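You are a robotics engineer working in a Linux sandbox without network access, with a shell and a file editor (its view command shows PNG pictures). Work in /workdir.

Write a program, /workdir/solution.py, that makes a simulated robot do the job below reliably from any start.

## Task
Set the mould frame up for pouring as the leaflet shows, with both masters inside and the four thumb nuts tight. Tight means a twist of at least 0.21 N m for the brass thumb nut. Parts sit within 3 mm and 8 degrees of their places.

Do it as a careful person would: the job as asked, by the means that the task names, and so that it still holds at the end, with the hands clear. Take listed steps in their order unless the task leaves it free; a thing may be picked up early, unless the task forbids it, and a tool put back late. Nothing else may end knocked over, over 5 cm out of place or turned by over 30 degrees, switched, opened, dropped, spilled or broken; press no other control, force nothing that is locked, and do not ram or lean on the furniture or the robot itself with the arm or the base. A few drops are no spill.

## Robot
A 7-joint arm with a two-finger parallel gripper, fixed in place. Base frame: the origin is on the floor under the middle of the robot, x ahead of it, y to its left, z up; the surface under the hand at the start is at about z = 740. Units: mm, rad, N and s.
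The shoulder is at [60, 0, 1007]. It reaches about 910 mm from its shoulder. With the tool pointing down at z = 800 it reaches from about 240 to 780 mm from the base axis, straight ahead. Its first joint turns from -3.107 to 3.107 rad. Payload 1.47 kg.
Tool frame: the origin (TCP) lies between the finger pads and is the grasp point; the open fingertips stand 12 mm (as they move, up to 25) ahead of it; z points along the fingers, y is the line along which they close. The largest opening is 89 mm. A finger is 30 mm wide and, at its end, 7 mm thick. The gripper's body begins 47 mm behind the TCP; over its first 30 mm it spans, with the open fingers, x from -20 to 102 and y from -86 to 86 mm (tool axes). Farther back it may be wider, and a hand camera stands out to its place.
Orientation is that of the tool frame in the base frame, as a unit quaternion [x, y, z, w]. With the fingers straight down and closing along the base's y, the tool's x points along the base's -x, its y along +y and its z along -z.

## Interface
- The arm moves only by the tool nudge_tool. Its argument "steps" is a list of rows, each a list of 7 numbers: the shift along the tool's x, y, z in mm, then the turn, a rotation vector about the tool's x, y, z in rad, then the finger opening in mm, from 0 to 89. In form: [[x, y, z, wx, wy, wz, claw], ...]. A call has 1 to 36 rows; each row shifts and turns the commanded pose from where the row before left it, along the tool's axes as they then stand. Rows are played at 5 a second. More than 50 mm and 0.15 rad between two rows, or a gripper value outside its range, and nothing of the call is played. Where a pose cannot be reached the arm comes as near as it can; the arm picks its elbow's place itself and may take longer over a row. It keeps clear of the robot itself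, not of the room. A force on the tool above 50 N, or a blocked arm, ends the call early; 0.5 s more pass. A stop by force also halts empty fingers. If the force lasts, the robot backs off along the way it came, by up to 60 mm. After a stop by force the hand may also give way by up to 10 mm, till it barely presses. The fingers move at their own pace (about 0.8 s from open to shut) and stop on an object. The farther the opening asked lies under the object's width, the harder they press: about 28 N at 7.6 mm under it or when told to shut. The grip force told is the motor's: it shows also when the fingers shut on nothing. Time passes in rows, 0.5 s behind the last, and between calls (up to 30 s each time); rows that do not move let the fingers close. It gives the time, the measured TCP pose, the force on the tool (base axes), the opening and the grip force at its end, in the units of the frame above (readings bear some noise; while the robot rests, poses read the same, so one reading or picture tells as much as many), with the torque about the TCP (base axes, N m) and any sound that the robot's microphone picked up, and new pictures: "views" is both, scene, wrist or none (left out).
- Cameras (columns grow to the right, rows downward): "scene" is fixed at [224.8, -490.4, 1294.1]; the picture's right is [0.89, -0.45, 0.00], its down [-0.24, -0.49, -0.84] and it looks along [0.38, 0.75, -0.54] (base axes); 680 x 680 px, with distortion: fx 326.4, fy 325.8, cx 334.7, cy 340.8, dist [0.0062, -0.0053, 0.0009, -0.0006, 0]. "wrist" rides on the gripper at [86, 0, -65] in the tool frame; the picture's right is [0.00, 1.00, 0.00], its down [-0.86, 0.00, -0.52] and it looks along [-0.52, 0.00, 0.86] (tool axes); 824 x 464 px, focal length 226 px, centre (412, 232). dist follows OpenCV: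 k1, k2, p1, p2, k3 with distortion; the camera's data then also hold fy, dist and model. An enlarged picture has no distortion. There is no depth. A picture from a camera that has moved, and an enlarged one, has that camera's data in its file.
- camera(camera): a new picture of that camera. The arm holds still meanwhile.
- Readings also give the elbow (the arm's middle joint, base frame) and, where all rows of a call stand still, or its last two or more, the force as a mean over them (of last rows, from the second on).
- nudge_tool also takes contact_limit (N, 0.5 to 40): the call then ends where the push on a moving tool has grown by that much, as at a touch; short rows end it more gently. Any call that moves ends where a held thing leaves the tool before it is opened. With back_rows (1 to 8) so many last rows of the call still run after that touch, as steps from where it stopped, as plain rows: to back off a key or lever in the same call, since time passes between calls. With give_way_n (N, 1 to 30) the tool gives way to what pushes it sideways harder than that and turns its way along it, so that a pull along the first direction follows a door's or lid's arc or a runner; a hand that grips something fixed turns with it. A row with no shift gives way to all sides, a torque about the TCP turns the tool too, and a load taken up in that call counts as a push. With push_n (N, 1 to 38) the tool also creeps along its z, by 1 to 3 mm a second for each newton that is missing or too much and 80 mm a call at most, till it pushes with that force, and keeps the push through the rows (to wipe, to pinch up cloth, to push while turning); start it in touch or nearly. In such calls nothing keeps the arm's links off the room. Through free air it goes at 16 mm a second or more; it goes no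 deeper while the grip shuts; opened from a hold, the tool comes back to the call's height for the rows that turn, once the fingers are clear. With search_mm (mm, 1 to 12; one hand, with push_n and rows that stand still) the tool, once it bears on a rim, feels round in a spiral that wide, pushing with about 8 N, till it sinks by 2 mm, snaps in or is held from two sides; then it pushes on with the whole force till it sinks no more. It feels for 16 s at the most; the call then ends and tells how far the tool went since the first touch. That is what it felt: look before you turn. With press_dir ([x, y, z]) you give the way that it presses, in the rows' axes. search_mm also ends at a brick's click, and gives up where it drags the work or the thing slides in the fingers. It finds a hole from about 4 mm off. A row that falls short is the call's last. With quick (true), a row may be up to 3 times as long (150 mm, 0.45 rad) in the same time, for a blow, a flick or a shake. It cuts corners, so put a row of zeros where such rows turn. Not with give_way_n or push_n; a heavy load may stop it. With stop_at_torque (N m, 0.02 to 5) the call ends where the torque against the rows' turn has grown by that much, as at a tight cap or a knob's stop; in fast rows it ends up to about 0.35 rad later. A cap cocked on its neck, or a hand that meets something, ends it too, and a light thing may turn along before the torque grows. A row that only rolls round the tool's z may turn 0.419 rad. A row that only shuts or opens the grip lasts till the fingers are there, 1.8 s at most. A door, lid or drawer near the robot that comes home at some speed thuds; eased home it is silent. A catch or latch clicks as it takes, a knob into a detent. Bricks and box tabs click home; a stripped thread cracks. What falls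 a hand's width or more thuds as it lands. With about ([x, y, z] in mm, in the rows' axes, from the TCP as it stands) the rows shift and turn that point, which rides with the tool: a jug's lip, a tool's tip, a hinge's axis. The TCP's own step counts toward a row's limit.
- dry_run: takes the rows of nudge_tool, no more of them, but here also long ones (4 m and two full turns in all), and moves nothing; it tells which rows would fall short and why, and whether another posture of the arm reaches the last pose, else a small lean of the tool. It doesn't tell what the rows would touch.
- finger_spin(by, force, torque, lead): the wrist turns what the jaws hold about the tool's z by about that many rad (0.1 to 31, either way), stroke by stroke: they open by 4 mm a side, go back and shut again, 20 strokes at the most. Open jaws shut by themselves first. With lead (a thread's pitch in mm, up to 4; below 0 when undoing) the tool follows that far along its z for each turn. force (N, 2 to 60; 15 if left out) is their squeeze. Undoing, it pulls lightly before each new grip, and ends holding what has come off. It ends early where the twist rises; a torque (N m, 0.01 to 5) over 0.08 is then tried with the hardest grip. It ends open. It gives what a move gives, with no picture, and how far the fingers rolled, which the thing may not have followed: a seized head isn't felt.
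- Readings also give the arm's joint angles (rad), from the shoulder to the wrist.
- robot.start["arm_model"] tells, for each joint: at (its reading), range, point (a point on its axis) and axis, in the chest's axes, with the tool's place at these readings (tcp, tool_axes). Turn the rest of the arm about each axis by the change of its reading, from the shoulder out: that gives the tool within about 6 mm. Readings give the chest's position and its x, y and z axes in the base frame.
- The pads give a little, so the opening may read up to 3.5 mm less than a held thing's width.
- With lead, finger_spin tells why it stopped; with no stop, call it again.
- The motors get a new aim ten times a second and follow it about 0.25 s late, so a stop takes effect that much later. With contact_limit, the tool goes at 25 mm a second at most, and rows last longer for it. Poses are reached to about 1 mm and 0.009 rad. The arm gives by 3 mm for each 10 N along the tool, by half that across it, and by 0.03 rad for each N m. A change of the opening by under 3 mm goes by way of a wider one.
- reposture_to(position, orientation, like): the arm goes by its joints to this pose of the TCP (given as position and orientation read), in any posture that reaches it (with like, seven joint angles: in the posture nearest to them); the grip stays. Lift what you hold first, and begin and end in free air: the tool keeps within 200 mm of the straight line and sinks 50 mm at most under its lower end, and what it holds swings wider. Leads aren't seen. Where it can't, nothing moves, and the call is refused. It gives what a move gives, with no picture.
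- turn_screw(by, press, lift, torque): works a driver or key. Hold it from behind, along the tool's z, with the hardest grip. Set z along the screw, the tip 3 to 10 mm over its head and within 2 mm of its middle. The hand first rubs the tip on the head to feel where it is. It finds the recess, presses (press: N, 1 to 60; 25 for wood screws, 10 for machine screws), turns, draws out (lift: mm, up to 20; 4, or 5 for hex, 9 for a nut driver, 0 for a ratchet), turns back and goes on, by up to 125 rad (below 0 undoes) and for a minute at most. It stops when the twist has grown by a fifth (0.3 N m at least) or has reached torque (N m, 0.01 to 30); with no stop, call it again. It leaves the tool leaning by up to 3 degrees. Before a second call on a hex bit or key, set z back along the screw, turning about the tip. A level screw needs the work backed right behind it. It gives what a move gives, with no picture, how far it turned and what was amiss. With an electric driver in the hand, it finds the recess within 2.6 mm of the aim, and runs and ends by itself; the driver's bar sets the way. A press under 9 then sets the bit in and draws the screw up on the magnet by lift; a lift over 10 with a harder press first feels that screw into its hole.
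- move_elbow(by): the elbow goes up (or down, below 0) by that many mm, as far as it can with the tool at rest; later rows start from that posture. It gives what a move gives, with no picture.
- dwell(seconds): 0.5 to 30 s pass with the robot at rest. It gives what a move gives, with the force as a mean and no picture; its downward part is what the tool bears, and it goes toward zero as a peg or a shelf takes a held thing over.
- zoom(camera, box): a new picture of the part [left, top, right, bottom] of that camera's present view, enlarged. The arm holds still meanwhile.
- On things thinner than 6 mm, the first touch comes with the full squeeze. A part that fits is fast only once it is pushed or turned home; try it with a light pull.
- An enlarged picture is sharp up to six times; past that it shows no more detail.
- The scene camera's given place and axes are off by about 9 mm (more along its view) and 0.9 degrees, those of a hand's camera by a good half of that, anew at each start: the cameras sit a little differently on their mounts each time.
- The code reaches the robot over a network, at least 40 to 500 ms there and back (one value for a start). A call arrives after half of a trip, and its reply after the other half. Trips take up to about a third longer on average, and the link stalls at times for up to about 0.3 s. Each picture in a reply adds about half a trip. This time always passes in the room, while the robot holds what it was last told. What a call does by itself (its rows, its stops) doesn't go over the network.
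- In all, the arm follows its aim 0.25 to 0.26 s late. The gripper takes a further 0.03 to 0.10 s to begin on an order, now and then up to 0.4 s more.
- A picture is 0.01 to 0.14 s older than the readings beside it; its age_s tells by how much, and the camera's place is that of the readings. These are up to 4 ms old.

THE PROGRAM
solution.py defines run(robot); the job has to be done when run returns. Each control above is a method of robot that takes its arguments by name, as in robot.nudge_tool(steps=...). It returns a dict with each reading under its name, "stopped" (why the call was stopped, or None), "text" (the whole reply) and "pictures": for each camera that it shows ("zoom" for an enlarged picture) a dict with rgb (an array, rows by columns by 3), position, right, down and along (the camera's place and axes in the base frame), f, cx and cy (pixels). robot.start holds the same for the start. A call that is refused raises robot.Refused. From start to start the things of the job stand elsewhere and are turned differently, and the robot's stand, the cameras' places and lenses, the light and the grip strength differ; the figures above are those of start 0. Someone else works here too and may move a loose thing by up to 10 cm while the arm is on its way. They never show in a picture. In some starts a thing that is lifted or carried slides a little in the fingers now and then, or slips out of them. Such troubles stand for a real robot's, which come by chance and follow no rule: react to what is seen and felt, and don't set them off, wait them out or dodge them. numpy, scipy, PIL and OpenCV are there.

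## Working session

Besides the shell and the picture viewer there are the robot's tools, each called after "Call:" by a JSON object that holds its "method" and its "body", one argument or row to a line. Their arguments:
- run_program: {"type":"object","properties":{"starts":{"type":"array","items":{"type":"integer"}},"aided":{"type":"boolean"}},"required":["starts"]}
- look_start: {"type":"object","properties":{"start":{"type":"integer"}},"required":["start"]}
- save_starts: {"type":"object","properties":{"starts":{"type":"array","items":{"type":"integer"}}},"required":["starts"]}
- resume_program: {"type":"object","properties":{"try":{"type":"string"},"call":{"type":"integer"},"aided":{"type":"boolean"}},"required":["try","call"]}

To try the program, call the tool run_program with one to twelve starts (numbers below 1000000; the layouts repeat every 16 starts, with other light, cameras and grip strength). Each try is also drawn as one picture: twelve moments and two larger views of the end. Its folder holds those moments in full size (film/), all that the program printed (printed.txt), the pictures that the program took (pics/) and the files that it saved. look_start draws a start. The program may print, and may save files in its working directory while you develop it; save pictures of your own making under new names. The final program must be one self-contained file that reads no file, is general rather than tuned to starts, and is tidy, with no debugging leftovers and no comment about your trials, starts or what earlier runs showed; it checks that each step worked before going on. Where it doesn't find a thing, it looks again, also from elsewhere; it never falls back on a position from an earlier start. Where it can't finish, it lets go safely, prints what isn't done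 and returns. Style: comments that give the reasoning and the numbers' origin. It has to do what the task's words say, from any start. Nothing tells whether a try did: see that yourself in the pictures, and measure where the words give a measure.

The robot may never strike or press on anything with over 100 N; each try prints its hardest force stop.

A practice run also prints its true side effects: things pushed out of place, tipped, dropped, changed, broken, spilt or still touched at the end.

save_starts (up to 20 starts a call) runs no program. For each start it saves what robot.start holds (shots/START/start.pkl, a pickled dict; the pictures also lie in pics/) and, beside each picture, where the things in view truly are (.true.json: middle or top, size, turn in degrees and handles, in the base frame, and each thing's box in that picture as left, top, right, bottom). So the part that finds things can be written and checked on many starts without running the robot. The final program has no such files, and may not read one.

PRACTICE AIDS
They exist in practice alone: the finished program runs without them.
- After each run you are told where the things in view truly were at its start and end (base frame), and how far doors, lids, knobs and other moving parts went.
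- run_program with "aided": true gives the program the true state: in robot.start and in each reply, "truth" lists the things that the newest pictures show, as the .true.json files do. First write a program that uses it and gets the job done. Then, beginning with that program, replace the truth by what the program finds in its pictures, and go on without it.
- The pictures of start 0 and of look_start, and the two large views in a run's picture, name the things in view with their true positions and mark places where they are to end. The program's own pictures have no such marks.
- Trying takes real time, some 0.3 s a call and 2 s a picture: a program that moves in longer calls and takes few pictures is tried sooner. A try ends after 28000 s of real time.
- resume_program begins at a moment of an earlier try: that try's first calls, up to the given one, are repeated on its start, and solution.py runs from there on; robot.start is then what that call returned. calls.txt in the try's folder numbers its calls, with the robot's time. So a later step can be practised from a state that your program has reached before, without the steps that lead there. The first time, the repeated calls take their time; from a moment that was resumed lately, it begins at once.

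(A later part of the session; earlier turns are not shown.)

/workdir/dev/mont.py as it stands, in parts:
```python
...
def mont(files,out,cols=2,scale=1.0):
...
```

```bash
cd /workdir && cat dev/src/d_view.py dev/src/e_fit.py dev/src/g_plan.py
```

```text
# ---------------------------------------------------------------------------------------------------------------------
# The wrist camera
# ---------------------------------------------------------------------------------------------------------------------

# The camera in the tool frame as the robot's data give it. Its true seat is found anew at each start.
NOMINAL_MOUNT = Pose([86.26, 0, -64.6], turn(-Y * np.arctan2(0.5169, 0.856)) @ turn(Z * np.pi / 2))


class View:
    """One wrist picture, with the tool's pose and the fingers' opening at that moment."""

    def __init__(self, eye, picture, tool, opening):
        self.eye, self.tool, self.opening = eye, tool, opening
        self.rgb = picture["rgb"]
        self.f = picture["f"]
        self.centre = np.array([picture["cx"], picture["cy"]]) - 0.5  # cx and cy count from the first pixel's corner
        self.size = np.array(self.rgb.shape[1::-1])
        axes = np.column_stack([picture["right"], picture["down"], picture["along"]])
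        self.told = Pose(picture["position"], Rotation.from_matrix(axes).as_matrix()) @ NOMINAL_MOUNT.inv()
        self.axes = turn(turn_vector(tool.R @ self.told.R.T) / 2) @ self.told.R

    @property
    def hand(self):
        """The tool's pose as the mean of the arm's reading and the camera's data, whose noises are independent."""
        return Pose((self.told.p - self.eye.offset + self.tool.p) / 2, self.axes)

    @property
    def camera(self):
        return self.hand @ self.eye.mount

    def project(self, points, camera=None):
        seen = (camera or self.camera).inv()(points)
        return seen[..., :2] / np.maximum(seen[..., 2:], 1.0) * self.f + self.centre

    def rays(self, pixels):
        flat = (np.asarray(pixels, float) - self.centre) / self.f
        return unit(np.concatenate([flat, np.ones_like(flat[..., :1])], -1) @ self.camera.R.T)

    def shows(self, points, border=3):
        """Which points are in the picture and not behind the gripper."""
        pixels = self.project(points)
        shown = ((pixels > border) & (pixels < self.size - 1 - border)).all(-1)
        in_tool = self.hand.inv()(points[shown])
        shown[shown] = ~gripper_solid(round(self.opening)).hides(self.eye.mount.p, in_tool, 0.6)
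        return shown

    @property
    def open_part(self):
        """A mask of the pixels that the gripper leaves free."""
        mask = np.ones(self.rgb.shape[:2], np.uint8)
        for piece in gripper_solid(round(self.opening)).pieces:
            cv2.fillConvexPoly(mask, cv2.convexHull(self.project(piece, self.eye.mount).astype(np.int32)), 0)
        return cv2.erode(mask, np.ones((5, 5)))

    def colours(self, pixels, blur=0.7):
        """The picture's colours at these pixels (an array of rows by columns by 2), freed of the colour cast."""
        image = cv2.GaussianBlur(self.rgb.astype(np.float32), (0, 0), blur)
        pixels = pixels.astype(np.float32)
        sampled = cv2.remap(image, pixels[..., 0], pixels[..., 1], cv2.INTER_LINEAR, borderMode=cv2.BORDER_REPLICATE)
        return sampled * self.eye.gains.astype(np.float32)


class Eye:
    """Takes wrist pictures and holds what is learnt about the camera."""

    def __init__(self, arm):
        self.arm = arm
        self.mount = NOMINAL_MOUNT
        self.gains = np.ones(3)
        self.offset = np.zeros(3)  # the camera's data and the arm's readings differ by a constant of about 1 mm
        self.offsets = []
        self.wide = self.view(arm.robot.start["pictures"]["wrist"])

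    def view(self, picture):
        view = View(self, picture, self.arm.tool, self.arm.width)
        self.offsets.append(view.told.p - view.tool.p)
        self.offset = np.median(self.offsets, axis=0)
        return view

    def look(self, at=None):
        """A wide picture, or the largest enlargement that holds all the points given."""
        self.arm.rest()
        if at is None:
            return self.view(self.arm.robot.camera(camera="wrist")["pictures"]["wrist"])
        size = self.wide.size
        pixels = np.clip(self.wide.project(at, self.arm.tool @ self.mount), 0, size)
        low, high = pixels.min(0), pixels.max(0)
        span = size * np.clip(((high - low) / size).max(), 1 / 6, 0.95)  # past six times there is no more detail
        corner = np.clip((low + high - span) / 2, 0, size - span)
        reply = self.arm.robot.zoom(camera="wrist", box=[float(v) for v in (*corner, *(corner + span))])
        return self.view(reply["pictures"]["zoom"])

    def aimed(self, target, yaw, tilt, distance, off_axis=0.0):
        """The tool's pose from which the target is this far away and off_axis (rad) above the picture's middle."""
        R = tool_axes(yaw, tilt)
        return Pose(target - R @ self.mount(distance * np.array([0, -np.sin(off_axis), np.cos(off_axis)])), R)


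# ---------------------------------------------------------------------------------------------------------------------
# Fitting a thing's outline to pictures
# ---------------------------------------------------------------------------------------------------------------------

def silhouette(solid, view, pose, count=140):
    """Points on the solid's outline in this view (in the solid's frame) and the outward normals in the picture."""
    flat = [view.project(pose(piece)) for piece in solid.pieces]
    loops = [cv2.convexHull(pixels.astype(np.float32), returnPoints=False)[:, 0] for pixels in flat]
    sides = [np.roll(pixels[loop], -1, 0) - pixels[loop] for pixels, loop in zip(flat, loops)]
    outward = [unit(side[:, ::-1] * (1, -1)) for side in sides]
    spacing = max(2.0, 2 * np.ptp(np.concatenate(flat), axis=0).sum() / count)
    points, normals = [], []
    for i, (piece, loop) in enumerate(zip(solid.pieces, loops)):
        run_up = np.r_[0, np.cumsum(norm(sides[i]))]
        place = np.interp(np.arange(spacing / 2, run_up[-1], spacing), run_up, np.arange(len(run_up)))
        k, share = place.astype(int), place[:, None] % 1
        found = piece[loop[k]] * (1 - share) + piece[np.roll(loop, -1)[k]] * share
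        beside = view.project(pose(found)) + 1.5 * outward[i][k]
        free = np.ones(len(k), bool)
        for j in range(len(loops)):
            if j != i:
                free &= ((beside[:, None] - flat[j][loops[j]]) * outward[j]).sum(2).max(1) > 0
        points.append(found[free])
        normals.append(outward[i][k][free])
    return np.concatenate(points), np.concatenate(normals)


def face_edges(rim, view, pose):
    """The edges of a top face: points, outward normals in the picture, and whether a side wall shows beyond each."""
    points, outward, depth = rim
    pixels = view.project(pose(points))
    normals = unit(view.project(pose(points + 0.1 * np.cross(Z, outward))) - pixels)[:, ::-1] * (1, -1)
    normals *= np.sign(((view.project(pose(points + 0.1 * outward)) - pixels) * normals).sum(1))[:, None]
    wall = ((view.project(pose(points - Z * depth)) - pixels) * normals).sum(1)
    clear = (wall < 0.5) | (wall > 3)  # a thinner strip of wall would blur two edges into one
    return points[clear], normals[clear], wall[clear] > 3


class Trace:
    """How much the picture looks like the thing's edge, along lines across each point of its expected outline."""

    def __init__(self, kind, view, pose, reach, hiders=()):
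        if kind.rim is not None:
            points, normals, walled = face_edges(kind.rim, view, pose)
        else:
            points, normals = silhouette(kind.solid, view, pose, kind.samples)
            walled = np.zeros(len(points), bool)
        self.view, self.expected = view, len(points)
        camera = view.camera
        shown = view.shows(pose(points))
        for solid, place in hiders:
            back = place.inv()
            shown[shown] = ~solid.hides(back(camera.p), (back @ pose)(points[shown]), 0.3)
        self.points, self.normals, walled = points[shown], normals[shown], walled[shown]
        self.pixels = view.project(pose(self.points))
        self.scale = view.f / max(camera.inv()(pose(kind.solid.middle))[2], 40.0)  # pixels for each mm
        self.half = int(2 * np.clip(reach * self.scale, 4, 200))  # the lines are sampled at half pixels
        self.strength = np.zeros((0, 2 * self.half + 1))
        if len(self.points):
            steps = np.arange(-self.half - 6, self.half + 7) / 2
            colours = view.colours(self.pixels[:, None] + self.normals[:, None] * steps[:, None])
            inner, outer = colours[:, 4:-8], colours[:, 8:-4]
            change = np.where(walled[:, None], (inner - outer).mean(2), norm(inner - outer) / 1.5)
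            change = np.maximum(change, 0) / ((inner + outer).mean(2) / 2 + 20)
            self.change, self.strength = change, change / (change + 0.06)
            if kind.likeness:
                like = kind.likeness(colours)
                self.strength *= like[:, :-12] * np.where(walled[:, None], 1, 1 - kind.distinct * like[:, 12:])

    def offsets(self, pose, camera=None):
        return ((self.view.project(pose(self.points), camera) - self.pixels) * self.normals).sum(1)

    def snap(self, pose, window):
        """Picks, on each line, the best edge within window mm of where this pose puts it."""
        steps = np.arange(-self.half, self.half + 1) / 2
        self.edge, self.weight = np.zeros(len(self.points)), np.zeros(len(self.points))
        if len(self.points):
            away = (steps - self.offsets(pose)[:, None]) / max(window * self.scale, 2.0)
            c = self.change
            peaks = (c[:, 1:-1] >= c[:, :-2]) & (c[:, 1:-1] > c[:, 2:])
            score = (self.strength * np.sqrt(c) * np.maximum(1 - away ** 2 / 2, 0))[:, 1:-1] * peaks
            row, k = np.arange(len(c)), score.argmax(1) + 1
            before, at, after = c[row, k - 1], c[row, k], c[row, k + 1]
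            self.edge = steps[k] + 0.25 * (after - before) / np.maximum(2 * at - before - after, 1e-6)
            self.weight = np.clip((self.strength[row, k] - 0.25) / 0.3, 0, 1) * (score.max(1) > 0)

    def misses(self, pose, camera=None):
        """How far the picked edges are from the pose's outline, in units of what a good fit leaves."""
        return (self.offsets(pose, camera) - self.edge) / np.hypot(0.6, 0.12 * self.scale)


def search_lines(traces, slopes):
    """The change of pose, in units of its spread, that puts most of the outline on edges: a shrinking random search."""
    generator = np.random.default_rng(0)
    free = slopes[0].shape[1]
    tries = np.r_[np.zeros((1, free)), generator.uniform(-2.2, 2.2, (1499, free))]
    for size in (0.5, 0.25, 0.12, 0.06, 0.03):
        score = -0.004 * (tries ** 2).sum(1) * sum(len(slope) for slope in slopes)
        for trace, slope in zip(traces, slopes):
            if len(slope):
                width = 2 * int(np.median(norm(slope)) * size * 0.7) + 3
                soft = cv2.blur(cv2.dilate(trace.strength.astype(np.float32), np.ones((1, width))), (width, 1))
                k = np.clip((tries @ slope.T * 2 + trace.half + 0.5).astype(int), 0, 2 * trace.half)
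                score += soft[np.arange(len(slope)), k].sum(1)
        best = tries[np.argsort(-score)[:20]]
        tries = np.r_[best, np.repeat(best, 30, 0) + generator.normal(0, size / 2, (600, free))]
    return best[0]


class Fit:
    """A thing's pose from its outline in one or more views.

    spread is how far the guess may be off along and about the given axes (0: not at all), turning about pivot.
    quality is the share of the visible outline that lies on edges, seen the share of the outline that is visible.
    """

    def __init__(self, kind, views, guess, spread, axes=np.eye(3), pivot=None, hiders=(), shifts=None):
        spread = np.array(spread, float)
        basis = np.diag(spread)[spread > 0]
        pivot = guess(kind.solid.middle) if pivot is None else pivot

        def posed(change):
            move = change @ basis
            return guess.turned(axes @ move[3:], pivot).shifted((axes if shifts is None else shifts) @ move[:3])

        change, steps = np.zeros(len(basis)), 0.01 * np.eye(len(basis))
        reach = 2.5 * (spread[:3].max() + spread[3:].max() * norm(guess(kind.solid.corners) - pivot).max())
        traces = [Trace(kind, view, guess, reach, hiders) for view in views]
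        if len(basis):
            change = search_lines(traces, [np.array([t.offsets(posed(s)) * 100 for s in steps]).T for t in traces])
        for window in (0.5 + 0.05 * reach, 0.5, 0.35):
            traces = [Trace(kind, view, posed(change), 1.5 * window, hiders) for view in views]
            for trace in traces:
                trace.snap(posed(change), window)
            weight = np.concatenate([trace.weight for trace in traces])
            misses = np.array([np.concatenate([trace.misses(posed(change + s)) for trace in traces])
                               for s in [0, *steps]])
            slope, step = (misses[1:] - misses[0]).T * 100, np.zeros(len(basis))
            for _ in range(8):
                # Neighbouring points share their errors, so that five of them count as one.
                trust = 0.2 * weight / (1 + (misses[0] + slope @ step) ** 2)
                step = -np.linalg.solve(slope.T * trust @ slope + np.eye(len(basis)), slope.T * trust @ misses[0] + change)
            change = change + step
        self.kind, self.pose, self.traces, self.camera = kind, posed(change), traces, views[0].camera
        self.seen = len(weight) / max(sum(trace.expected for trace in traces), 1)
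        self.quality = float(((abs(misses[0] + slope @ step) < 2) & (weight > 0.3)).sum() / max(len(weight), 12))


def top_view(view, centre, half, step=1.0):
    """The picture laid on the level plane through centre, as rows of y and columns of x, and where it shows it."""
    ticks = np.arange(-half, half + step / 2, step)
    points = centre + ticks[None, :, None] * X + ticks[:, None, None] * Y
    pixels = view.project(points)
    shown = cv2.remap(view.open_part, *pixels.astype(np.float32).transpose(2, 0, 1), cv2.INTER_NEAREST) > 0
    shrink = step * view.f / norm(view.camera.p - centre)
    return view.colours(pixels, max(0.5, 0.4 * shrink)), shown


def best_match(image, step, pattern, half, yaws):
    """Where and how turned the pattern (a function of points) best matches a top view: score, shift and yaw."""
    ticks = np.arange(-int(half / step), int(half / step) + 1) * step
    points = ticks[None, :, None] * X + ticks[:, None, None] * Y
    found = []
    for yaw in yaws:
        scores = cv2.matchTemplate(image.astype(np.float32), pattern(points @ turn(Z * yaw)).astype(np.float32),
                                   cv2.TM_CCOEFF_NORMED)
        row, column = np.unravel_index(scores.argmax(), scores.shape)
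        middle = (len(scores) - 1) / 2
        found.append((scores.max(), np.array([column - middle, row - middle, 0]) * step, yaw))
    return max(found, key=lambda match: match[0])


# ---------------------------------------------------------------------------------------------------------------------
# Planning grips and ways that keep clear of everything
# ---------------------------------------------------------------------------------------------------------------------

CRUISE = TABLE + ROD_TOP + 24  # nothing but the leaflet is higher than a nut on the tip of a rod


class Hand:
    """The room that the hand takes up at some opening, with the thing it holds if any."""

    def __init__(self, opening, load=None):
        boxes = gripper_boxes(opening)
        if load:
            boxes.append((Pose(load.middle, load.pose.R), load.kind.solid.size / 2))
        self.axes = np.concatenate([frame.R for frame, _ in boxes], 1)
        self.middles = np.concatenate([frame.p @ frame.R for frame, _ in boxes])
        self.halves = np.concatenate([half for _, half in boxes])
        self.corners = np.concatenate([frame(box(*half)) for frame, half in boxes])

    def distances(self, points):
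        beyond = (abs(points @ self.axes - self.middles) - self.halves).reshape(len(points), len(self.halves) // 3, 3)
        return (norm(np.maximum(beyond, 0)) + np.minimum(beyond.max(2), 0)).min(1)

    def raised(self, tool, height=CRUISE):
        """The tool lifted till all of the hand is above this height."""
        return tool.shifted(Z * max(0, height - tool(self.corners)[:, 2].min()))


class Obstacles:
    """The things to keep clear of, as points on their surfaces."""

    def __init__(self, things, leaflet):
        self.things, self.leaflet = things, leaflet
        self.points = [thing.pose(thing.kind.skin) for thing in things]
        self.middles = np.array([thing.middle for thing in things])
        self.radii = np.array([norm(thing.kind.solid.size) / 2 for thing in things])

    def gaps(self, hand, tool, most=25.0):
        """How near the hand or the forearm comes to the table, to the room's wall and to each thing close by."""
        corners, back, wrist = tool(hand.corners), tool.inv(), wrist_point(tool)
        gaps = [corners[:, 2].min() - TABLE, ROOM_WALL - self.leaflet.inv()(corners)[:, 0].max()]
        low, high = corners.min(0) - most, corners.max(0) + most
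        for i in np.nonzero(hand.distances(back(self.middles)) < self.radii + most)[0]:
            points = self.points[i][((self.points[i] > low) & (self.points[i] < high)).all(1)]
            gaps.append(hand.distances(back(points)).min(initial=most))
        if wrist[2] < TABLE + 250:  # only a slanting hand brings the forearm, 110 mm thick, down among things
            points, along = np.concatenate(self.points) - wrist, unit(SHOULDER - wrist)
            gaps.append(norm(points - np.clip(points @ along, 0, 250)[:, None] * along).min() - 55)
        return np.minimum(gaps, most)

    def best_of(self, choices, hand):
        """Of (tool pose, cost) pairs, the pose that the hand can best come down to; None if there is none.

        Nothing here overhangs, so the way down is clear if the pose and the last stretch before it are.
        """
        best, least = None, np.inf
        for tool, cost in sorted(choices, key=lambda choice: choice[1]):
            roll = abs(roll_and_swing(tool)[0])
            cost += 0.01 * roll + max(0, roll - 2.5)
            if cost < least and tool.R[2, 2] < -0.55 and in_reach(tool) and in_reach(hand.raised(tool)):
                gaps = self.gaps(hand, tool)
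                cost += (1 / np.maximum(gaps[1:], 0.1) - 1 / 25).sum()
                if cost < least and gaps.min() > 0.8 and all(
                        self.gaps(hand, tool.shifted(Z * up)).min() > 0.8 for up in (10, 25, 45)):
                    best, least = tool, cost
        return best

    def route(self, hand, start, goal):
        """A way between two raised poses: straight, or else higher or nearer to the robot, round the leaflet."""
        wanted = min(12, self.gaps(hand, start).min() - 1, self.gaps(hand, goal).min() - 1)
        ways = []
        for back, up in ((0, 0), (0, 50), (70, 30), (140, 30), (70, 120), (160, 120), (70, 200)):
            shift = Z * up - self.leaflet.R[:, 0] * back
            stops = [start, *[pose.shifted(shift) for pose in (start, goal) if up and in_reach(pose.shifted(shift))], goal]
            legs = list(zip(stops, stops[1:]))
            fine = [pose for a, b in legs for pose in way_between(a, b, 15)]
            gap = min(self.gaps(hand, pose).min() for pose in fine)
            ways.append((gap, [pose for a, b in legs for pose in way_between(a, b)]))
            if gap > wanted:
                break
        gap, way = max(ways, key=lambda pair: pair[0])
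        if gap < min(wanted, 3):
            raise Trouble("there is no clear way for the hand")
        return way


def turns_of(kind):
    return np.arange(0, 2 * np.pi - 0.01, kind.period or 10 * DEG)


def grips_on(thing):
    """The tool poses that hold the thing, each with a cost: a straight grip is best.

    A slanting one reaches farther, or picks up what has fallen over. It takes the thing with the middle of the pads
    or, where that would bring them too low, with a corner of them.
    """
    kind, tip = thing.kind, tip_reach(thing.kind.width)
    ways = [(0, (0, 0, tip), kind.tips, 0)] + [(0, (x, 0, tip), kind.tips, 0.3) for x in (-6, 6)]
    for tilt in np.array([-45, -25, -12, 12, 22, 30, 38, 46, 54]) * DEG:
        ways += [(tilt, (x, 0, tip - depth), kind.waist, 1 + 2 * abs(tilt) + cost)
                 for x, depth, cost in ((0, 12, 0), (-10, 4.5, 0.3), (10, 4.5, 0.3), (-12, 3.5, 0.6), (12, 3.5, 0.6))]
    grips = []
    for (tilt, pad_point, height, cost), yaw in itertools.product(ways, turns_of(kind) + kind.across):
        R = tool_axes(yaw, tilt)
        grips.append((thing.pose @ Pose(Z * height - R @ pad_point, R), cost))
    return grips
```

```bash
cd /workdir && cat dev/src/f_find.py dev/rec.py dev/build.sh dev/tr.sh dev/t_state.py dev/fitio.py dev/o_log.py dev/o_pic.py dev/ed.py dev/logio.py
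```

```text
# ---------------------------------------------------------------------------------------------------------------------
# Finding the base, and calibrating the camera on it
# ---------------------------------------------------------------------------------------------------------------------

def on_floor(points):
    x, y = abs(points[..., 0]), abs(points[..., 1])
    inside = (x < 53.4) & (y < 46.9) | (x < 61.9) & (y < 38.4)
    for hole_x, hole_y, radius in FLOOR_HOLES:
        inside &= norm(points[..., :2] - (hole_x, hole_y)) > radius
    return inside


def spot_base(view, near, within, depth_error=0.0):
    """Finds the base by its olive floor, which is greener than the bare metal and the mat round it."""
    image, shown = top_view(view, near + Z * FLOOR_TOP, within + 80, 2.5)
    red, blue = chroma(image)
    green = -red - blue
    green -= np.median(green[shown]) if shown.any() else 0
    # The top plate and the walls are far greener than the floor, and would drown it.
    green = np.where(shown & (green < 0.3) & (red > -0.2), np.maximum(green, -0.05), 0)
    green += np.random.default_rng(0).normal(0, 0.02, green.shape)  # so that blank patches match nothing
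    _, shift, yaw = best_match(green, 2.5, on_floor, 75, np.arange(0, 180, 5) * DEG)
    tilt = depth_error / 1000
    fits = [Fit(FLOOR, [view], upright(near + shift, yaw + flip), (2, 2, depth_error, tilt, tilt, 0.03),
                shifts=np.column_stack([X, Y, unit(view.camera.p - near - shift)])) for flip in (0, np.pi)]
    return max(fits, key=lambda fit: fit.quality)


def calibrate(eye, fits):
    """The camera's mount and the base's pose that agree best with the floor's edges in all these views.

    Each view's pose may be off by its own noise, about 0.1 mm and 0.6 mrad. The mount is told to be off by a few mm
    and half a degree, more along the view; the table is told to be at about z = 740.
    """
    base, traces = fits[-1].pose, [fit.traces[0] for fit in fits]
    spread = np.r_[5, 5, 15, 0.01, 0.01, 0.01, 50, 50, 2, 0.5, np.tile([0.1] * 3 + [0.0006] * 3, len(traces))]

    def unpack(values):
        v = values * spread
        mount = NOMINAL_MOUNT @ Pose(v[:3], turn(v[3:6]))
        place = upright(np.r_[base.p[:2], TABLE] + v[6:9], base.yaw + v[9])
        return mount, place, [Pose(e[:3], turn(e[3:])) for e in v[10:].reshape(-1, 6)]

    def misses(values, i):
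        mount, place, noise = unpack(values)
        return traces[i].misses(place, traces[i].view.hand @ noise[i] @ mount)

    trusts = [0.5 * t.weight / (1 + t.misses(fit.pose, fit.camera) ** 2) for t, fit in zip(traces, fits)]
    values, steps = np.zeros(len(spread)), 1e-3 * np.eye(len(spread))
    for _ in range(4):
        matrix, vector = np.eye(len(values)), values.copy()
        for i, trust in enumerate(trusts):
            own = np.r_[0:10, 10 + 6 * i:16 + 6 * i]
            miss = misses(values, i)
            slope = np.array([misses(values + steps[k], i) - miss for k in own]) * 1e3
            matrix[np.ix_(own, own)] += slope * trust @ slope.T
            vector[own] += slope * trust @ miss
        values -= np.linalg.solve(matrix, vector)
    eye.mount, place, _ = unpack(values)
    return place, np.sqrt(np.mean(values[10:] ** 2))


def crossings(view_a, pixels_a, view_b, pixels_b):
    """Where the rays through matched pixels of two views meet, for the pairs that do meet at a good angle."""
    a, b, between = view_a.rays(pixels_a), view_b.rays(pixels_b), view_b.camera.p - view_a.camera.p
    across = np.cross(a, b)
    sine = np.maximum(norm(across), 1e-6)
    depth = (np.cross(between, b) * across).sum(1) / sine ** 2
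    return (view_a.camera.p + a * depth[:, None])[(abs(across @ between) < 1.5 * sine) & (sine > 0.15) & (depth > 0)]


def spot_leaflet(views):
    """The leaflet's stand (origin mid-foot, x toward its back), from the sloping plane that its print lies in."""
    sift = cv2.SIFT_create(contrastThreshold=0.02)
    marks = [(view, *sift.detectAndCompute(cv2.cvtColor(view.rgb, cv2.COLOR_RGB2GRAY), view.open_part))
             for view in views]
    points = [np.zeros((0, 3))]
    for (a, spots_a, looks_a), (b, spots_b, looks_b) in itertools.combinations(marks, 2):
        if min(len(spots_a), len(spots_b)) > 2:
            pairs = [best for best, second in cv2.BFMatcher().knnMatch(looks_a, looks_b, k=2)
                     if best.distance < 0.75 * second.distance]
            if pairs:
                points.append(crossings(a, [spots_a[m.queryIdx].pt for m in pairs],
                                        b, [spots_b[m.trainIdx].pt for m in pairs]))
    points = np.concatenate(points)
    points = points[(points[:, 2] > TABLE + 30) & (points[:, 2] < TABLE + 280)]
    if len(points) < 40:
        return None
    # For the right heading all printed points lead down the slope to one foot line.
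    yaws = np.arange(-180, 180, 0.5) * DEG
    feet = np.array([level(yaw) for yaw in yaws]) @ points.T - (points[:, 2] - TABLE) / np.tan(LEAFLET_SLOPE)
    counts = np.array([np.histogram(row, 500, (0, 1500))[0] for row in feet])
    row, column = np.unravel_index((counts[:, 1:] + counts[:, :-1]).argmax(), (len(yaws), 499))
    printed = abs(feet[row] - 3 * (column + 1)) < 4
    if printed.sum() < 40:
        return None
    side = np.percentile(points[printed] @ level(yaws[row] + np.pi / 2), (1, 99)).mean()
    guess = upright(Z * TABLE, yaws[row]) @ Pose((np.median(feet[row, printed]), side, 0))
    board = Pose(R=turn(-Y * LEAFLET_SLOPE))
    fit = Fit(LEAFLET_BOARD, views, guess @ board, (1, 30, 0, 0, 0, 0.005), guess.R)
    return fit.pose @ board.inv()


def paper_colour(views, leaflet):
    """The colour of the leaflet's white paper, which takes up most of its area."""
    board = leaflet @ Pose(R=turn(-Y * LEAFLET_SLOPE))
    points = board([(x, y, 0) for x in range(20, 200, 9) for y in range(-190, 190, 9)])
    colours = [view.colours(view.project(points[None]))[0, view.shows(points)] for view in views]
    return np.percentile(np.concatenate(colours), 60, axis=0)


def likely_spots(kind, views, leaflet, step=3.0):
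    """Places on the table where the views agree on a patch of the thing's colour and size, the best first."""
    depths, sides = np.arange(-340, 200, step), np.arange(-560, 560, step)
    grid = leaflet(depths[:, None, None] * X + sides[None, :, None] * Y)
    sums = np.zeros((len(kind.marks), *grid.shape[:2], 2))
    for view in views:
        free = view.open_part
        stand = leaflet(LEAFLET.skin)
        stand = view.project(stand[view.camera.inv()(stand)[:, 2] > 10])
        if len(stand):  # the leaflet shows pictures of all the parts
            cv2.fillConvexPoly(free, cv2.convexHull(stand.astype(np.int32)), 0)
        layers = np.dstack([kind.mark_likeness(view.rgb * view.eye.gains) * free, free]).astype(np.float32)
        for total, height in zip(sums, kind.marks):
            total += cv2.remap(layers, view.project(grid + Z * height).astype(np.float32), None, cv2.INTER_LINEAR)
    share = (sums[..., 0] / np.maximum(sums[..., 1], min(len(views), 1.5))).min(0)
    size = kind.solid.size[0] / 2 / step
    patch = cv2.GaussianBlur(share, (0, 0), 0.4 * size) - cv2.GaussianBlur(share, (0, 0), 1.8 * size)
    peaks = (patch > 0.12) & (patch == cv2.dilate(patch, np.ones((2 * int(size) + 1,) * 2)))
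    order = np.argsort(-patch[peaks])
    return list(zip(grid[peaks][order], patch[peaks][order]))


def fit_standing(kind, views, spot, spread, hiders=()):
    """The best fit of the thing standing near this spot, turned any way."""
    yaws = np.arange(0, kind.period, 0.27) if kind.period else [0.0]
    fits = [Fit(kind, views, upright(spot, yaw), (spread, spread, 0, 0, 0, 0.08 * bool(kind.period)), hiders=hiders)
            for yaw in yaws]
    return max(fits, key=lambda fit: fit.quality)


def nearest_views(views, point, leaflet, most=4):
    """The views that show this point from nearest by."""
    back = leaflet.inv()
    showing = [view for view in views if view.shows(point[None], 10)[0]
               and not LEAFLET.solid.hides(back(view.camera.p), back(point[None]))[0]]
    return sorted(showing, key=lambda view: norm(view.camera.p - point))[:most]


def on_plate(points):
    x, y = abs(points[..., 0]), abs(points[..., 1])
    return (x < 78) & (y < 63) & ~((x > 12) & (x < 52) & (y < 37))


def spot_plate(views, near, hiders=()):
    """The top plate, lying near this spot on its cradle or on the table."""
    fits = []
    for height in (CRADLE.height, 0):
        image, shown = top_view(views[0], near + Z * (height + PLATE.height), 190, 2.5)
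        _, shift, yaw = best_match(PLATE.likeness(image) * shown, 2.5, on_plate, 105, np.arange(0, 180, 4) * DEG)
        fits.append(Fit(PLATE, views, upright(near + Z * height + shift, yaw), (2, 2, 0, 0, 0, 0.03), hiders=hiders))
    return max(fits, key=lambda fit: fit.quality)


def on_rack(points):
    x, y = points[..., 0], points[..., 1]
    return (abs(x) < 44.5) & (abs(y) < 70.5) & (abs(y[..., None] - RACK_SLOTS).min(-1) > 3)


def spot_rack(view, near):
    """The rack and the walls that stand in it, from straight above, where the walls don't hide each other."""
    image, shown = top_view(view, near + Z * RACK.height, 150, 1.5)
    score, shift, yaw = best_match(WOOD(image) * shown, 1.5, on_rack, 90, np.arange(0, 180, 2) * DEG)
    DBG('rack', round(score, 2), shift.round(), yaw / DEG)
    if score < 0.45:
        return []
    things = [Thing(RACK, upright(near + shift, yaw))]
    for slot in RACK_SLOTS:
        pose = things[0].pose @ Pose((0, slot, 8))
        for kind in (LONG_WALL, SHORT_WALL):
            # Seen from above, the top corners of a wall stand out over the mat, clear of the rack.
            ends = pose([(side * (kind.radius - inset), 0, 57) for side in (-1, 1) for inset in (3, 5, 7)])
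            if acrylic(view.colours(view.project(ends[None]))).mean() > 0.4:
                things.append(Thing(kind, pose))
                break
    return things



# ---- development recorder (not part of the final program) ----
import pickle as _pk, traceback as _tb
class _Rec:
    def __init__(s, robot):
        s._r = robot; s.start = robot.start; s.Refused = robot.Refused
        s._f = open('log.pkl', 'wb'); s._n = 0
        if 'scene' not in (s.start.get('pictures') or {}):
            s.start = dict(robot.dwell(seconds=0.5)); s.start['pictures'] = robot.camera(camera='wrist')['pictures']; s._n = 2
        s._put('start', {}, s.start)
    def _put(s, name, kw, r):
        q = dict(r)
        q['pictures'] = {k: {**{a: b for a, b in v.items() if a != 'rgb'}, 'jpg': cv2.imencode('.jpg', v['rgb'][:, :, ::-1], [cv2.IMWRITE_JPEG_QUALITY, 96, cv2.IMWRITE_JPEG_SAMPLING_FACTOR, cv2.IMWRITE_JPEG_SAMPLING_FACTOR_444])[1]} for k, v in (r.get('pictures') or {}).items()}
        _pk.dump((name, kw, q), s._f); s._f.flush()
    def __getattr__(s, name):
        def call(**kw):
            r = getattr(s._r, name)(**kw); s._n += 1; s._put(name, kw, r); return r
        return call
_R = []
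def DBG(*a, **k): print(f'{_R[0]._n:4d}' if _R else '', *a, **k)
def DUMP(w):
    b = w.bench; e = b.eye; seats = [s for st in STEPS for s in st]
    _pk.dump((e.mount.p,e.mount.R,b.base.pose.p,b.base.pose.yaw,b.leaflet.pose.p,b.leaflet.pose.yaw,e.gains,[(t.kind.name,t.pose.p,t.pose.R) for t in b.loose],[(t.kind.name,t.pose.p,t.pose.R) for t in b.fitted],e.offset,[seats.index(s) for s in w.done]),open(f'state{_R[0]._n}.pkl' if w.done else 'cal.pkl','wb'))
    DBG('state', len(w.done), 't', w.arm.reply['t'])
_look = Eye.look
def _look2(s, *a, **k):
    v = _look(s, *a, **k); v.call = _R[0]._n; return v
Eye.look = _look2
_fit = Fit.__init__; _ff = []
def _fit2(s, kind, views, guess, spread, axes=np.eye(3), pivot=None, hiders=(), shifts=None):
    import sys
    _fit(s, kind, views, guess, spread, axes, pivot, hiders, shifts)
    names = {id(v): n for n, v in globals().items() if isinstance(v, Kind)}; names.update({id(v.solid): n for n, v in globals().items() if isinstance(v, Kind)})
    if not _ff: _ff.append(open('fits.pkl', 'wb'))
    _pk.dump(dict(by=sys._getframe(1).f_code.co_name, kind=names.get(id(kind)), calls=[getattr(v, 'call', 0) for v in views], guess=(guess.p, guess.R), spread=spread, axes=axes, pivot=pivot,
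                  hiders=[(names.get(id(h)), p.p, p.R) for h, p in hiders], shifts=shifts, pose=(s.pose.p, s.pose.R), quality=s.quality, seen=s.seen), _ff[0]); _ff[0].flush()
Fit.__init__ = _fit2
_run = run
def run(robot):
    import sys
    np.set_printoptions(suppress=True, linewidth=200)
    out = sys.stdout; sys.stdout = open('out.txt', 'w', buffering=1)
    try: _R.append(_Rec(robot)); _run(_R[0])
    except Exception: _tb.print_exc(file=sys.stdout); print(_tb.format_exc()[-150:], file=out)
    finally: sys.stdout = out
#!/bin/bash
# usage: build.sh [final | extra files...]
cd /workdir
cat dev/src/*.py > dev/sol.py
if [ "$1" = final ]; then cp dev/sol.py solution.py; else cat dev/sol.py "$@" dev/rec.py > solution.py; fi
echo 'DBG = print' >> dev/sol.py
python3 -m py_compile solution.py && wc -l solution.py
#!/bin/bash
# tr.sh run start [before] [maxlines]
d=$(printf "/workdir/runs/%03d_start%d" $1 $2)
echo "== $2"; grep -E '^ *[0-9]+ ' $d/out.txt | grep -v -E '^ *[0-9]* (state|rack)' | grep -B${3:-4} -E 'TROUBLE|SLID' | sed 's/; the commanded.*| stopped.* \([0-9.]*\)$/ \1/' | head -${4:-40} | cut -c1-170
def dump(b, name='cal.pkl'):
    import pickle; e=b.eye
    pickle.dump((e.mount.p,e.mount.R,b.base.pose.p,b.base.pose.yaw,b.leaflet.pose.p,b.leaflet.pose.yaw,e.gains,[(t.kind.name,t.pose.p,t.pose.R) for t in b.loose],[(t.kind.name,t.pose.p,t.pose.R) for t in b.fitted],e.offset),open(name,'wb'))
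def restore(b, name):
    import pickle; c=pickle.load(open('/workdir/runs/'+name,'rb')); K={k.name:k for k in globals().values() if isinstance(k,Kind)}
    b.eye.mount=Pose(c[0],c[1]); b.base=Thing(BASE,upright(c[2],c[3])); b.leaflet=Thing(LEAFLET,upright(c[4],c[5])); b.eye.gains=c[6]
    b.loose,b.fitted=[[Thing(K[n],Pose(p,R)) for n,p,R in l] for l in c[7:9]]
    if len(c)>9: b.eye.offsets=[c[9]]*30
def brief(arm):
    r=arm.reply
    return ' | '.join(l for l in r['text'].split('\n') if not l.startswith(('chest','elbow','joint','orient','grasp_f')))
from o_ov import *
class Run:
    def __init__(s,run):
        s.eye,V,s.L=views(run,S,False); s.base,s.leaf=calib(run,s.eye,S); s.D={v.call:v for v in V}; s.F=[]
        f=open(rundir(run)+'/fits.pkl','rb')
        while True:
            try: s.F.append(pickle.load(f))
            except EOFError: break
    def view(s,c):
        v=s.D[c]
        if not getattr(v,'isfull',0): full(v); v.isfull=1
        return v
    def fit(s,r,**o):
        a=dict(kind=getattr(S,r['kind']),views=[s.view(c) for c in r['calls']],guess=Pose(*r['guess']),spread=r['spread'],axes=r['axes'],pivot=r['pivot'],hiders=[(getattr(S,n).solid,Pose(p,R)) for n,p,R in r['hiders']],shifts=r['shifts']); a.update(o)
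        return S.Fit(**a)
    def at(s,c,by=None): return [r for r in s.F if r['calls']==[c] and (by is None or r['by']==by)]
if __name__=='__main__':
    import sys; ims=[]
    for a in sys.argv[3:]:
        run,idx=a.split(':'); R=Run(run)
        for i in idx.split(','):
            c,_,k=i.partition('.'); r=R.at(int(c))[int(k or 0)]; f=R.fit(r); print(a[:5],i,r['by'],r['kind'],f.pose.p-r['guess'][0],round(f.quality,2),'was',r['pose'][0]-r['guess'][0],round(r['quality'],2))
            ims.append(overlay(R.view(int(c)),f,int(sys.argv[2]),1.1))
    mont(ims,'/tmp/m.png',int(sys.argv[1]))
import sys; from logio import *
L=load(sys.argv[1],False)
for i in range(int(sys.argv[2]),min(len(L),int(sys.argv[3])+1)):
    n,kw,r=L[i]
    if 'position' in r: print(i,n[:6],len(kw.get('steps',[])),{k:v for k,v in kw.items() if k not in('steps','press_dir','seconds')},r['t'],r['position'],r.get('mean force',r['force']),r['torque'],r['grip_width'],r['grasp_force'],(r['stopped'] or '')[:60],[l for l in r['text'].split('\n') if 'sound' in l or 'hear' in l] or '')
    else: print(i,n)
import sys; from logio import *; from mont import mont
ims=[]
for a in sys.argv[3:]:
    run,idx=a.split(':'); L=load(run,False)
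    for i in map(int,idx.split(',')):
        while not L[i][2].get('pictures'): i-=1
        p=list(L[i][2]['pictures'].values())[-1]; im=cv2.imdecode(p['jpg'],1); im=cv2.resize(im,(824,464),interpolation=cv2.INTER_AREA); cv2.putText(im,f'{run}:{i}',(5,22),0,0.8,(0,255,255),2); ims.append(im)
mont(ims,'/tmp/m.png',int(sys.argv[1]),float(sys.argv[2]))
def sub(p,*pairs):
    p='/workdir/dev/'+p; s=open(p).read()
    for a,b in pairs:
        assert s.count(a)==1,(p,a,s.count(a))
        s=s.replace(a,b)
    open(p,'w').write(s)
def between(p,a,b,new):
    p='/workdir/dev/'+p; s=open(p).read(); assert s.count(a)==1,(p,a,s.count(a))
    i=s.index(a); j=s.index(b,i+1) if b else len(s)
    open(p,'w').write(s[:i]+new+s[j:])
import pickle,cv2,glob,numpy as np
from scipy.spatial.transform import Rotation as Rot
np.set_printoptions(precision=2,suppress=True,linewidth=200)
def rundir(n):
    n=str(n).split("_")
    return sorted(glob.glob(f"/workdir/runs/{int(n[0]):03d}_"+(f"start{n[1]}" if len(n)>1 else "*")))[0]
def load(n,decode=True):
    f=open(rundir(n)+'/log.pkl','rb');L=[]
    while True:
        try: e=pickle.load(f)
        except (EOFError,pickle.UnpicklingError): break
        if decode:
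            for v in e[2].get('pictures',{}).values(): dec(v)
        L.append(e)
    return L
def dec(v):
    if 'rgb' not in v: v['rgb']=cv2.imdecode(v['jpg'],1)[:,:,::-1].copy()
    return v
def views(run,S,decode=True):
    """rebuild Views from a log with module S; returns eye, list of (kind, View, index), log"""
    L=load(run,decode)
    class Rb: start=L[0][2]
    dec(L[0][2]['pictures']['wrist'])
    arm=S.Arm(Rb);eye=S.Eye(arm);V=[]
    for i,(n,kw,r) in enumerate(L[1:],1):
        if 'position' in r: arm.note(r)
        for k,p in r.get('pictures',{}).items():
            if k=='wrist' or kw.get('camera')=='wrist':
                if 'rgb' not in p: p['rgb']=L[0][2]['pictures']['wrist']['rgb']
                v=eye.view(p);v.kind=k;v.call=i;v.truth=r.get('truth');v.jpg=p['jpg'];V.append(v)
    return eye,V,L
def full(v):
    v.rgb=cv2.imdecode(v.jpg,1)[:,:,::-1].copy();return v
def bgr(v): return v.rgb[:,:,::-1].copy()
def calib(run,eye,S):
    import os
    f=rundir(run)+'/cal.pkl'
    c=pickle.load(open(f,'rb')) if os.path.exists(f) else pickle.load(open('/workdir/dev/cal8.pkl','rb'))[int(run.split('_')[1])]
    eye.mount=S.Pose(c[0],c[1]);eye.gains=c[6]
    return S.upright(c[2],c[3]),S.upright(c[4],c[5])
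```

```bash
cd /workdir && grep -v -E '^ *[0-9]* (state|rack)' runs/019_start12/out.txt | tail -75 | cut -c1-170; dev/tr.sh 19 13; tail -5 runs/019_start13/out.txt | cut -c1-170
```

```text
 396    width 5.0 [-0.  -0.1  0.3] [ 0.8  0.2 -0.4] 26.4
 401    base [0.11 0.08 0.  ] 0 0.99 0.32
 403    hold [0.07 0.08 0.07] [-0.37  0.08  0.75] 15.0 0.98 0.99 
 409    touch 0 [-1.3 -0.8 56.3]
 410    down [-1.2 -0.7  0.4] [-1. -1.  5.] False tool [-1.3 -0.3]
 415    base [-0.05  0.03  0.  ] 0 0.99 0.68
 415    sits [-0.65 -0.02 -0.78] 0.99 0.47
 419 long wall [543. 282. 748.] seen [0.1 0.3 0. ] 0.94 1.0 tilt 0 gap 24.6
 423    width 4.8 [-0.1  0.2 -0.2] [-0.4  0.1 -1.5] 26.0
 428    base [ 0.07 -0.28  0.  ] 0 0.99 0.32
 430    hold [ 0.13 -0.08  0.14] [-0.28 -0.07  0.89] 9.0 0.92 0.92 
 437    touch 1 [ 0.9  1.1 59.7] [ 0.6  0.1 57.9]
 438    down [ 0.4 -0.2  1.4] [ 0.  0. -1.] False tool [0.1 0.4]
 443    base [0.1  0.19 0.  ] 0 0.99 0.69
 443    sits [ 0.23 -0.5   0.93] 0.69 0.49
 447 top plate [242. 531. 754.] seen [-0.5  0.7  0. ] 0.87 0.87 tilt 0 gap 6.6
 451    width 24.0 [ 0.  -0.2 -0. ] [-0.2  0.1  0.4] 23.3
 456    base [-0.29  0.07  0.  ] 0 1.0 0.11
 458    hold [ 0.03 -0.09 -0.31] [ 0.06 -0.11 -0.37] 1.0 0.73 0.69 
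 463    touch 1 [ 0.   1.2 19.3] [ 0.6  0.2 17.5]
 464    down [0.4 0.7 3.1] [-1. -1.  3.] False tool [0.2 0.7]
 465    down [0.5 0.6 2.1] [-4. -3.  6.] False tool [0.  0.8]
 466    down [0.6 0.6 2.1] [-5. -4. 11.] False tool [-0.   0.9]
 467    down [0.6 0.6 2.1] [-6. -4. 11.] False tool [-0.   0.9]
 472    base [0.14 0.99 0.  ] 2 0.41 0.94
 472    sits [ 0.6  -0.45  1.98] 0.76 0.95
 476 thumb nut [536.  80. 740.] seen [-0.5  0.5  0. ] 0.83 1.0 tilt 0 gap 25.0
 479    width 28.1 [-0.2 -0.1  0. ] [-0.1  0.   0.1] 24.2
 484    base [-0.83 -1.4   0.  ] 0 0.45 0.67
 486    hold [0.2  0.02 0.08] [-0.29  0.03  0.5 ] 5.0 0.8 0.86 
 486    rod [0.42 0.82 0.  ] 0.85 1.0
 494    touch 2 [ 0.3  0.5 11.4] [ 0.7  0.3 11.1] [ 0.2  0.1 10.8]
 495    started [-0.3 -0.8  9.5] [ 1.8 -1.6 -1.9] None
 496    started [-0.9  0.7  6.2] [-0.6  0.5  2.5] None
 497    spun 19.7 7 [-0.6 -0.6  4. ] [ 1.   0.5 -0.1  1.8  0.1  0.9  2.7] None
 500    spun 34.0 7 [-1.1 -0.   2.5] [ 0.7  0.5  0.2  1.7 -0.1  0.9  0.8] the twist at the wrist rose to the torque asked for
 504    base [1.52 0.68 0.  ] 5 0.4 0.72
 504 TROUBLE the mould frame is not where it was | None 42.4
 523 survey lacks [] 5
 527 thumb nut [645.  78. 740.] seen [-0.2  0.5  0. ] 0.64 1.0 tilt 0 gap 25.0
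 531    width 28.0 [ 0. -0.  0.] [0.3 0.  0.2] 23.8
 536    base [-0.51  0.69  0.  ] 5 0.46 0.7
 538    hold [ 0.53 -0.05  0.14] [-0.17 -0.05  0.75] 4.0 0.83 0.86 
 538    rod [0. 0. 0.] 0.0 1.0
 572    touch [-0.4  0.4 14.5] [-0.3  0.5 14.5] [-0.3  0.5 14.5] [ 0.4 -0.5 14.5] [ 1.  -0.4 14.5] [-0.6  0.6 14.3] [-0.9  0.4 14.3] [ 0.4 -0.3 14.6] [ 0.2 -0.6 14.5] [ 0
 572 TROUBLE a thumb nut finds no way into its place | None 28.0
 576    base [ 0.01 -0.46  0.  ] 1 0.44 0.65
 578    hold [0.03 0.01 0.05] [-0.25  0.02  0.32] -0.0 0.83 0.86 
 578    rod [0. 0. 0.] 0.0 1.0
 611    touch [ 0.1  0.3 14.7] [-0.4  0.8 14.5] [-0.8  0.5 14.5] [-0.1 -1.1 14.6] [ 1.3  0.2 14.5] [-1.4  0.2 14.7] [ 0.9 -0.4 14.8] [ 0.9 -0.4 14.8] [-1.4 -0.1 14.5] [-0
 611 TROUBLE a thumb nut finds no way into its place | None 28.0
 615    base [0.05 0.23 0.  ] 0 0.42 0.67
 617    hold [0.04 0.02 0.05] [-0.25  0.02  0.3 ] 2.0 0.86 0.88 
 617    rod [0. 0. 0.] 0.0 1.0
 651    touch [-0.6 -1.6 14.7] [ 0.2 -0.1 14.4] [ 0.2 -0.1 14.4] [-0.8  0.1 14.6] [ 0.1  0.4 14.4] [ 0.  -1.  14.7] [ 0.4 -0.2 14.6] [-0.1  2.  14.5] [-0.4  0.1 14.7] [-0
 651 TROUBLE a thumb nut finds no way into its place | None 28.0
Traceback (most recent call last):
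  File "solution.py", line 1526, in run
    try: _R.append(_Rec(robot)); _run(_R[0])
                                 ~~~~^^^^^^^
  File "solution.py", line 1483, in run
    Fitter(robot).work()
    ~~~~~~~~~~~~~~~~~~^^
  File "solution.py", line 1479, in work
    self.fill(seat)
    ~~~~~~~~~^^^^^^
  File "solution.py", line 1456, in fill
    self.place(seat)
    ~~~~~~~~~~^^^^^^
  File "solution.py", line 1352, in place
    self.find_hole(goal, seat.depth)
    ~~~~~~~~~~~~~~^^^^^^^^^^^^^^^^^^
  File "solution.py", line 1407, in find_hole
    raise Trouble(f"a {self.bench.load.kind.name} finds no way into its place")
<run_path>.Trouble: a thumb nut finds no way into its place
== 13
 145    down [0.2 0.  0.1] [ 0. -1.  0.] False tool [0.2 0.1]
 150    base [ 0.15 -0.2   0.  ] 0 0.98 0.84
 150    sits [ 0.    0.17 -0.87] 1.0 0.51
 154 blue key [ 661. -381.  740.] seen [0. 0. 0.] 0.0 1.0 tilt 12 gap 7.9
 154 TROUBLE a blue key is not where it was | None 27.6
 713    touch 0 [-0.1 -0.4 15.6]
 714    down [ 0.6 -0.9 -0.1] [-0.  1. -0.] False tool [0.6 0.9]
 719    base [ 0.4  -0.19  0.  ] 0 0.88 0.64
 719    sits [ 0.68 -0.56  0.33] 0.91 1.0
 719 state 20 t 1786.1
```

```bash
cd /workdir && cat runs/019_start15/out.txt | cut -c1-170 | head -30; cat runs/019_start14/out.txt | cut -c1-170 | tail -22; ls runs/019_start15 runs/019_start15/film
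```

```text
  64 rack 0.65 [-34.  14.   0.] 70.0
  67 rack 0.69 [2. 0. 0.] 70.0
  67 survey lacks [] 23
  67 state 0 t 97.5
  71 blue key [ 403. -311.  740.] seen [-0.5  1.4  0. ] 0.99 1.0 tilt 0 gap 25.0
  75    width 14.1 [ 0.1 -0.1  0.1] [ 0.7 -0.2 -1.4] 21.9
  76 TROUBLE the hand has no room to fit a blue key | None 14.1
  76 TROUBLE the hand has no room to fit a blue key | None 14.1
  76 TROUBLE the hand has no room to fit a blue key | None 14.1
  76 TROUBLE the hand has no room to fit a blue key | None 14.1
Traceback (most recent call last):
  File "solution.py", line 1526, in run
    try: _R.append(_Rec(robot)); _run(_R[0])
                                 ~~~~^^^^^^^
  File "solution.py", line 1483, in run
    Fitter(robot).work()
    ~~~~~~~~~~~~~~~~~~^^
  File "solution.py", line 1479, in work
    self.fill(seat)
    ~~~~~~~~~^^^^^^
  File "solution.py", line 1456, in fill
    self.place(seat)
    ~~~~~~~~~~^^^^^^
  File "solution.py", line 1341, in place
    raise Trouble(f"the hand has no room to fit a {kind.name}")
<run_path>.Trouble: the hand has no room to fit a blue key
 213 survey lacks [] 20
 213 TROUBLE the hand can't get at a blue key | None 88.7
 234 rack 0.55 [-38.   0.   0.] 128.0
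 237 rack 0.6 [0. 0. 0.] 128.0
 237 survey lacks [] 20
 237 TROUBLE the hand can't get at a blue key | None 88.7
Traceback (most recent call last):
  File "solution.py", line 1526, in run
    try: _R.append(_Rec(robot)); _run(_R[0])
                                 ~~~~^^^^^^^
  File "solution.py", line 1483, in run
    Fitter(robot).work()
    ~~~~~~~~~~~~~~~~~~^^
  File "solution.py", line 1479, in work
    self.fill(seat)
    ~~~~~~~~~^^^^^^
  File "solution.py", line 1453, in fill
    self.pick(min(parts, key=lambda part: norm(part.pose.p - SHOULDER)))
    ~~~~~~~~~^^^^^^^^^^^^^^^^^^^^^^^^^^^^^^^^^^^^^^^^^^^^^^^^^^^^^^^^^^^
  File "solution.py", line 1264, in pick
    raise Trouble(f"the hand can't get at a {kind.name}")
<run_path>.Trouble: the hand can't get at a blue key
runs/019_start15:
cal.pkl
calls.txt
film
film.png
fits.pkl
log.pkl
out.txt
pics
printed.txt
solution.py

runs/019_start15/film:
00_0s.png
01_12s.png
02_19s.png
03_30s.png
04_41s.png
05_52s.png
06_58s.png
07_70s.png
08_85s.png
09_98s.png
10_107s.png
11_117s.png
```

```bash
cd /workdir && cat dev/mont.py dev/o_ov.py; cd dev && python3 - <<'E'
import cv2
from mont import mont
import glob
ims=[cv2.imread(sorted(glob.glob(f'/workdir/runs/019_start{s}/film/*'))[i]) for s,i in ((15,0),(15,-1),(14,0),(14,-1))]
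print([i.shape for i in ims])
mont(ims,'/tmp/m.png',2,0.6)
E
```

```text
import sys,cv2,numpy as np
def mont(files,out,cols=2,scale=1.0):
    ims=[cv2.imread(f) if isinstance(f,str) else f for f in files]
    h=max(i.shape[0] for i in ims);w=max(i.shape[1] for i in ims)
    rows=(len(ims)+cols-1)//cols
    M=np.zeros((rows*h,cols*w,3),np.uint8)
    for k,i in enumerate(ims):
        i=i.copy()
        if isinstance(files[k],str): cv2.putText(i,files[k].split('/')[-1],(5,18),0,0.6,(0,255,255),1)
        M[k//cols*h:k//cols*h+i.shape[0],k%cols*w:k%cols*w+i.shape[1]]=i
    if scale!=1: M=cv2.resize(M,None,fx=scale,fy=scale,interpolation=cv2.INTER_AREA)
    cv2.imwrite(out,M)
if __name__=='__main__':
    mont(sys.argv[4:],sys.argv[1],int(sys.argv[2]),float(sys.argv[3]))
from logio import *
from mont import mont
import sol as S
from sol import *
def overlay(v,fit,n=400,pad=1.25):
    t=fit.traces[0];px=v.project(fit.pose(t.points));al=v.project(fit.pose(fit.kind.solid.corners)) if hasattr(fit,'kind') else px
    al=np.clip(al,0,v.size)
    c=(al.min(0)+al.max(0))/2;s=n/pad/np.ptp(al,axis=0).max()
    A=np.array([[s,0,n/2-s*c[0]],[0,s,n/2-s*c[1]]]);im=cv2.warpAffine(np.clip(v.rgb*v.eye.gains,0,255).astype(np.uint8)[:,:,::-1].copy(),A,(n,n),flags=cv2.INTER_CUBIC)
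    m=t.misses(fit.pose)
    for q,w,e in zip(px,t.weight,m): cv2.circle(im,tuple(np.round((q-c)*s+n/2).astype(int)),1,(0,255,0) if w>0.3 and abs(e)<2 else (0,255,255) if w>0.3 else (0,0,255),-1)
    cv2.putText(im,f'{v.call} q{fit.quality:.2f} s{fit.seen:.2f}',(3,14),0,0.5,(0,255,255),1)
    return im
[(400, 640, 3), (400, 640, 3), (400, 640, 3), (400, 640, 3)]
```

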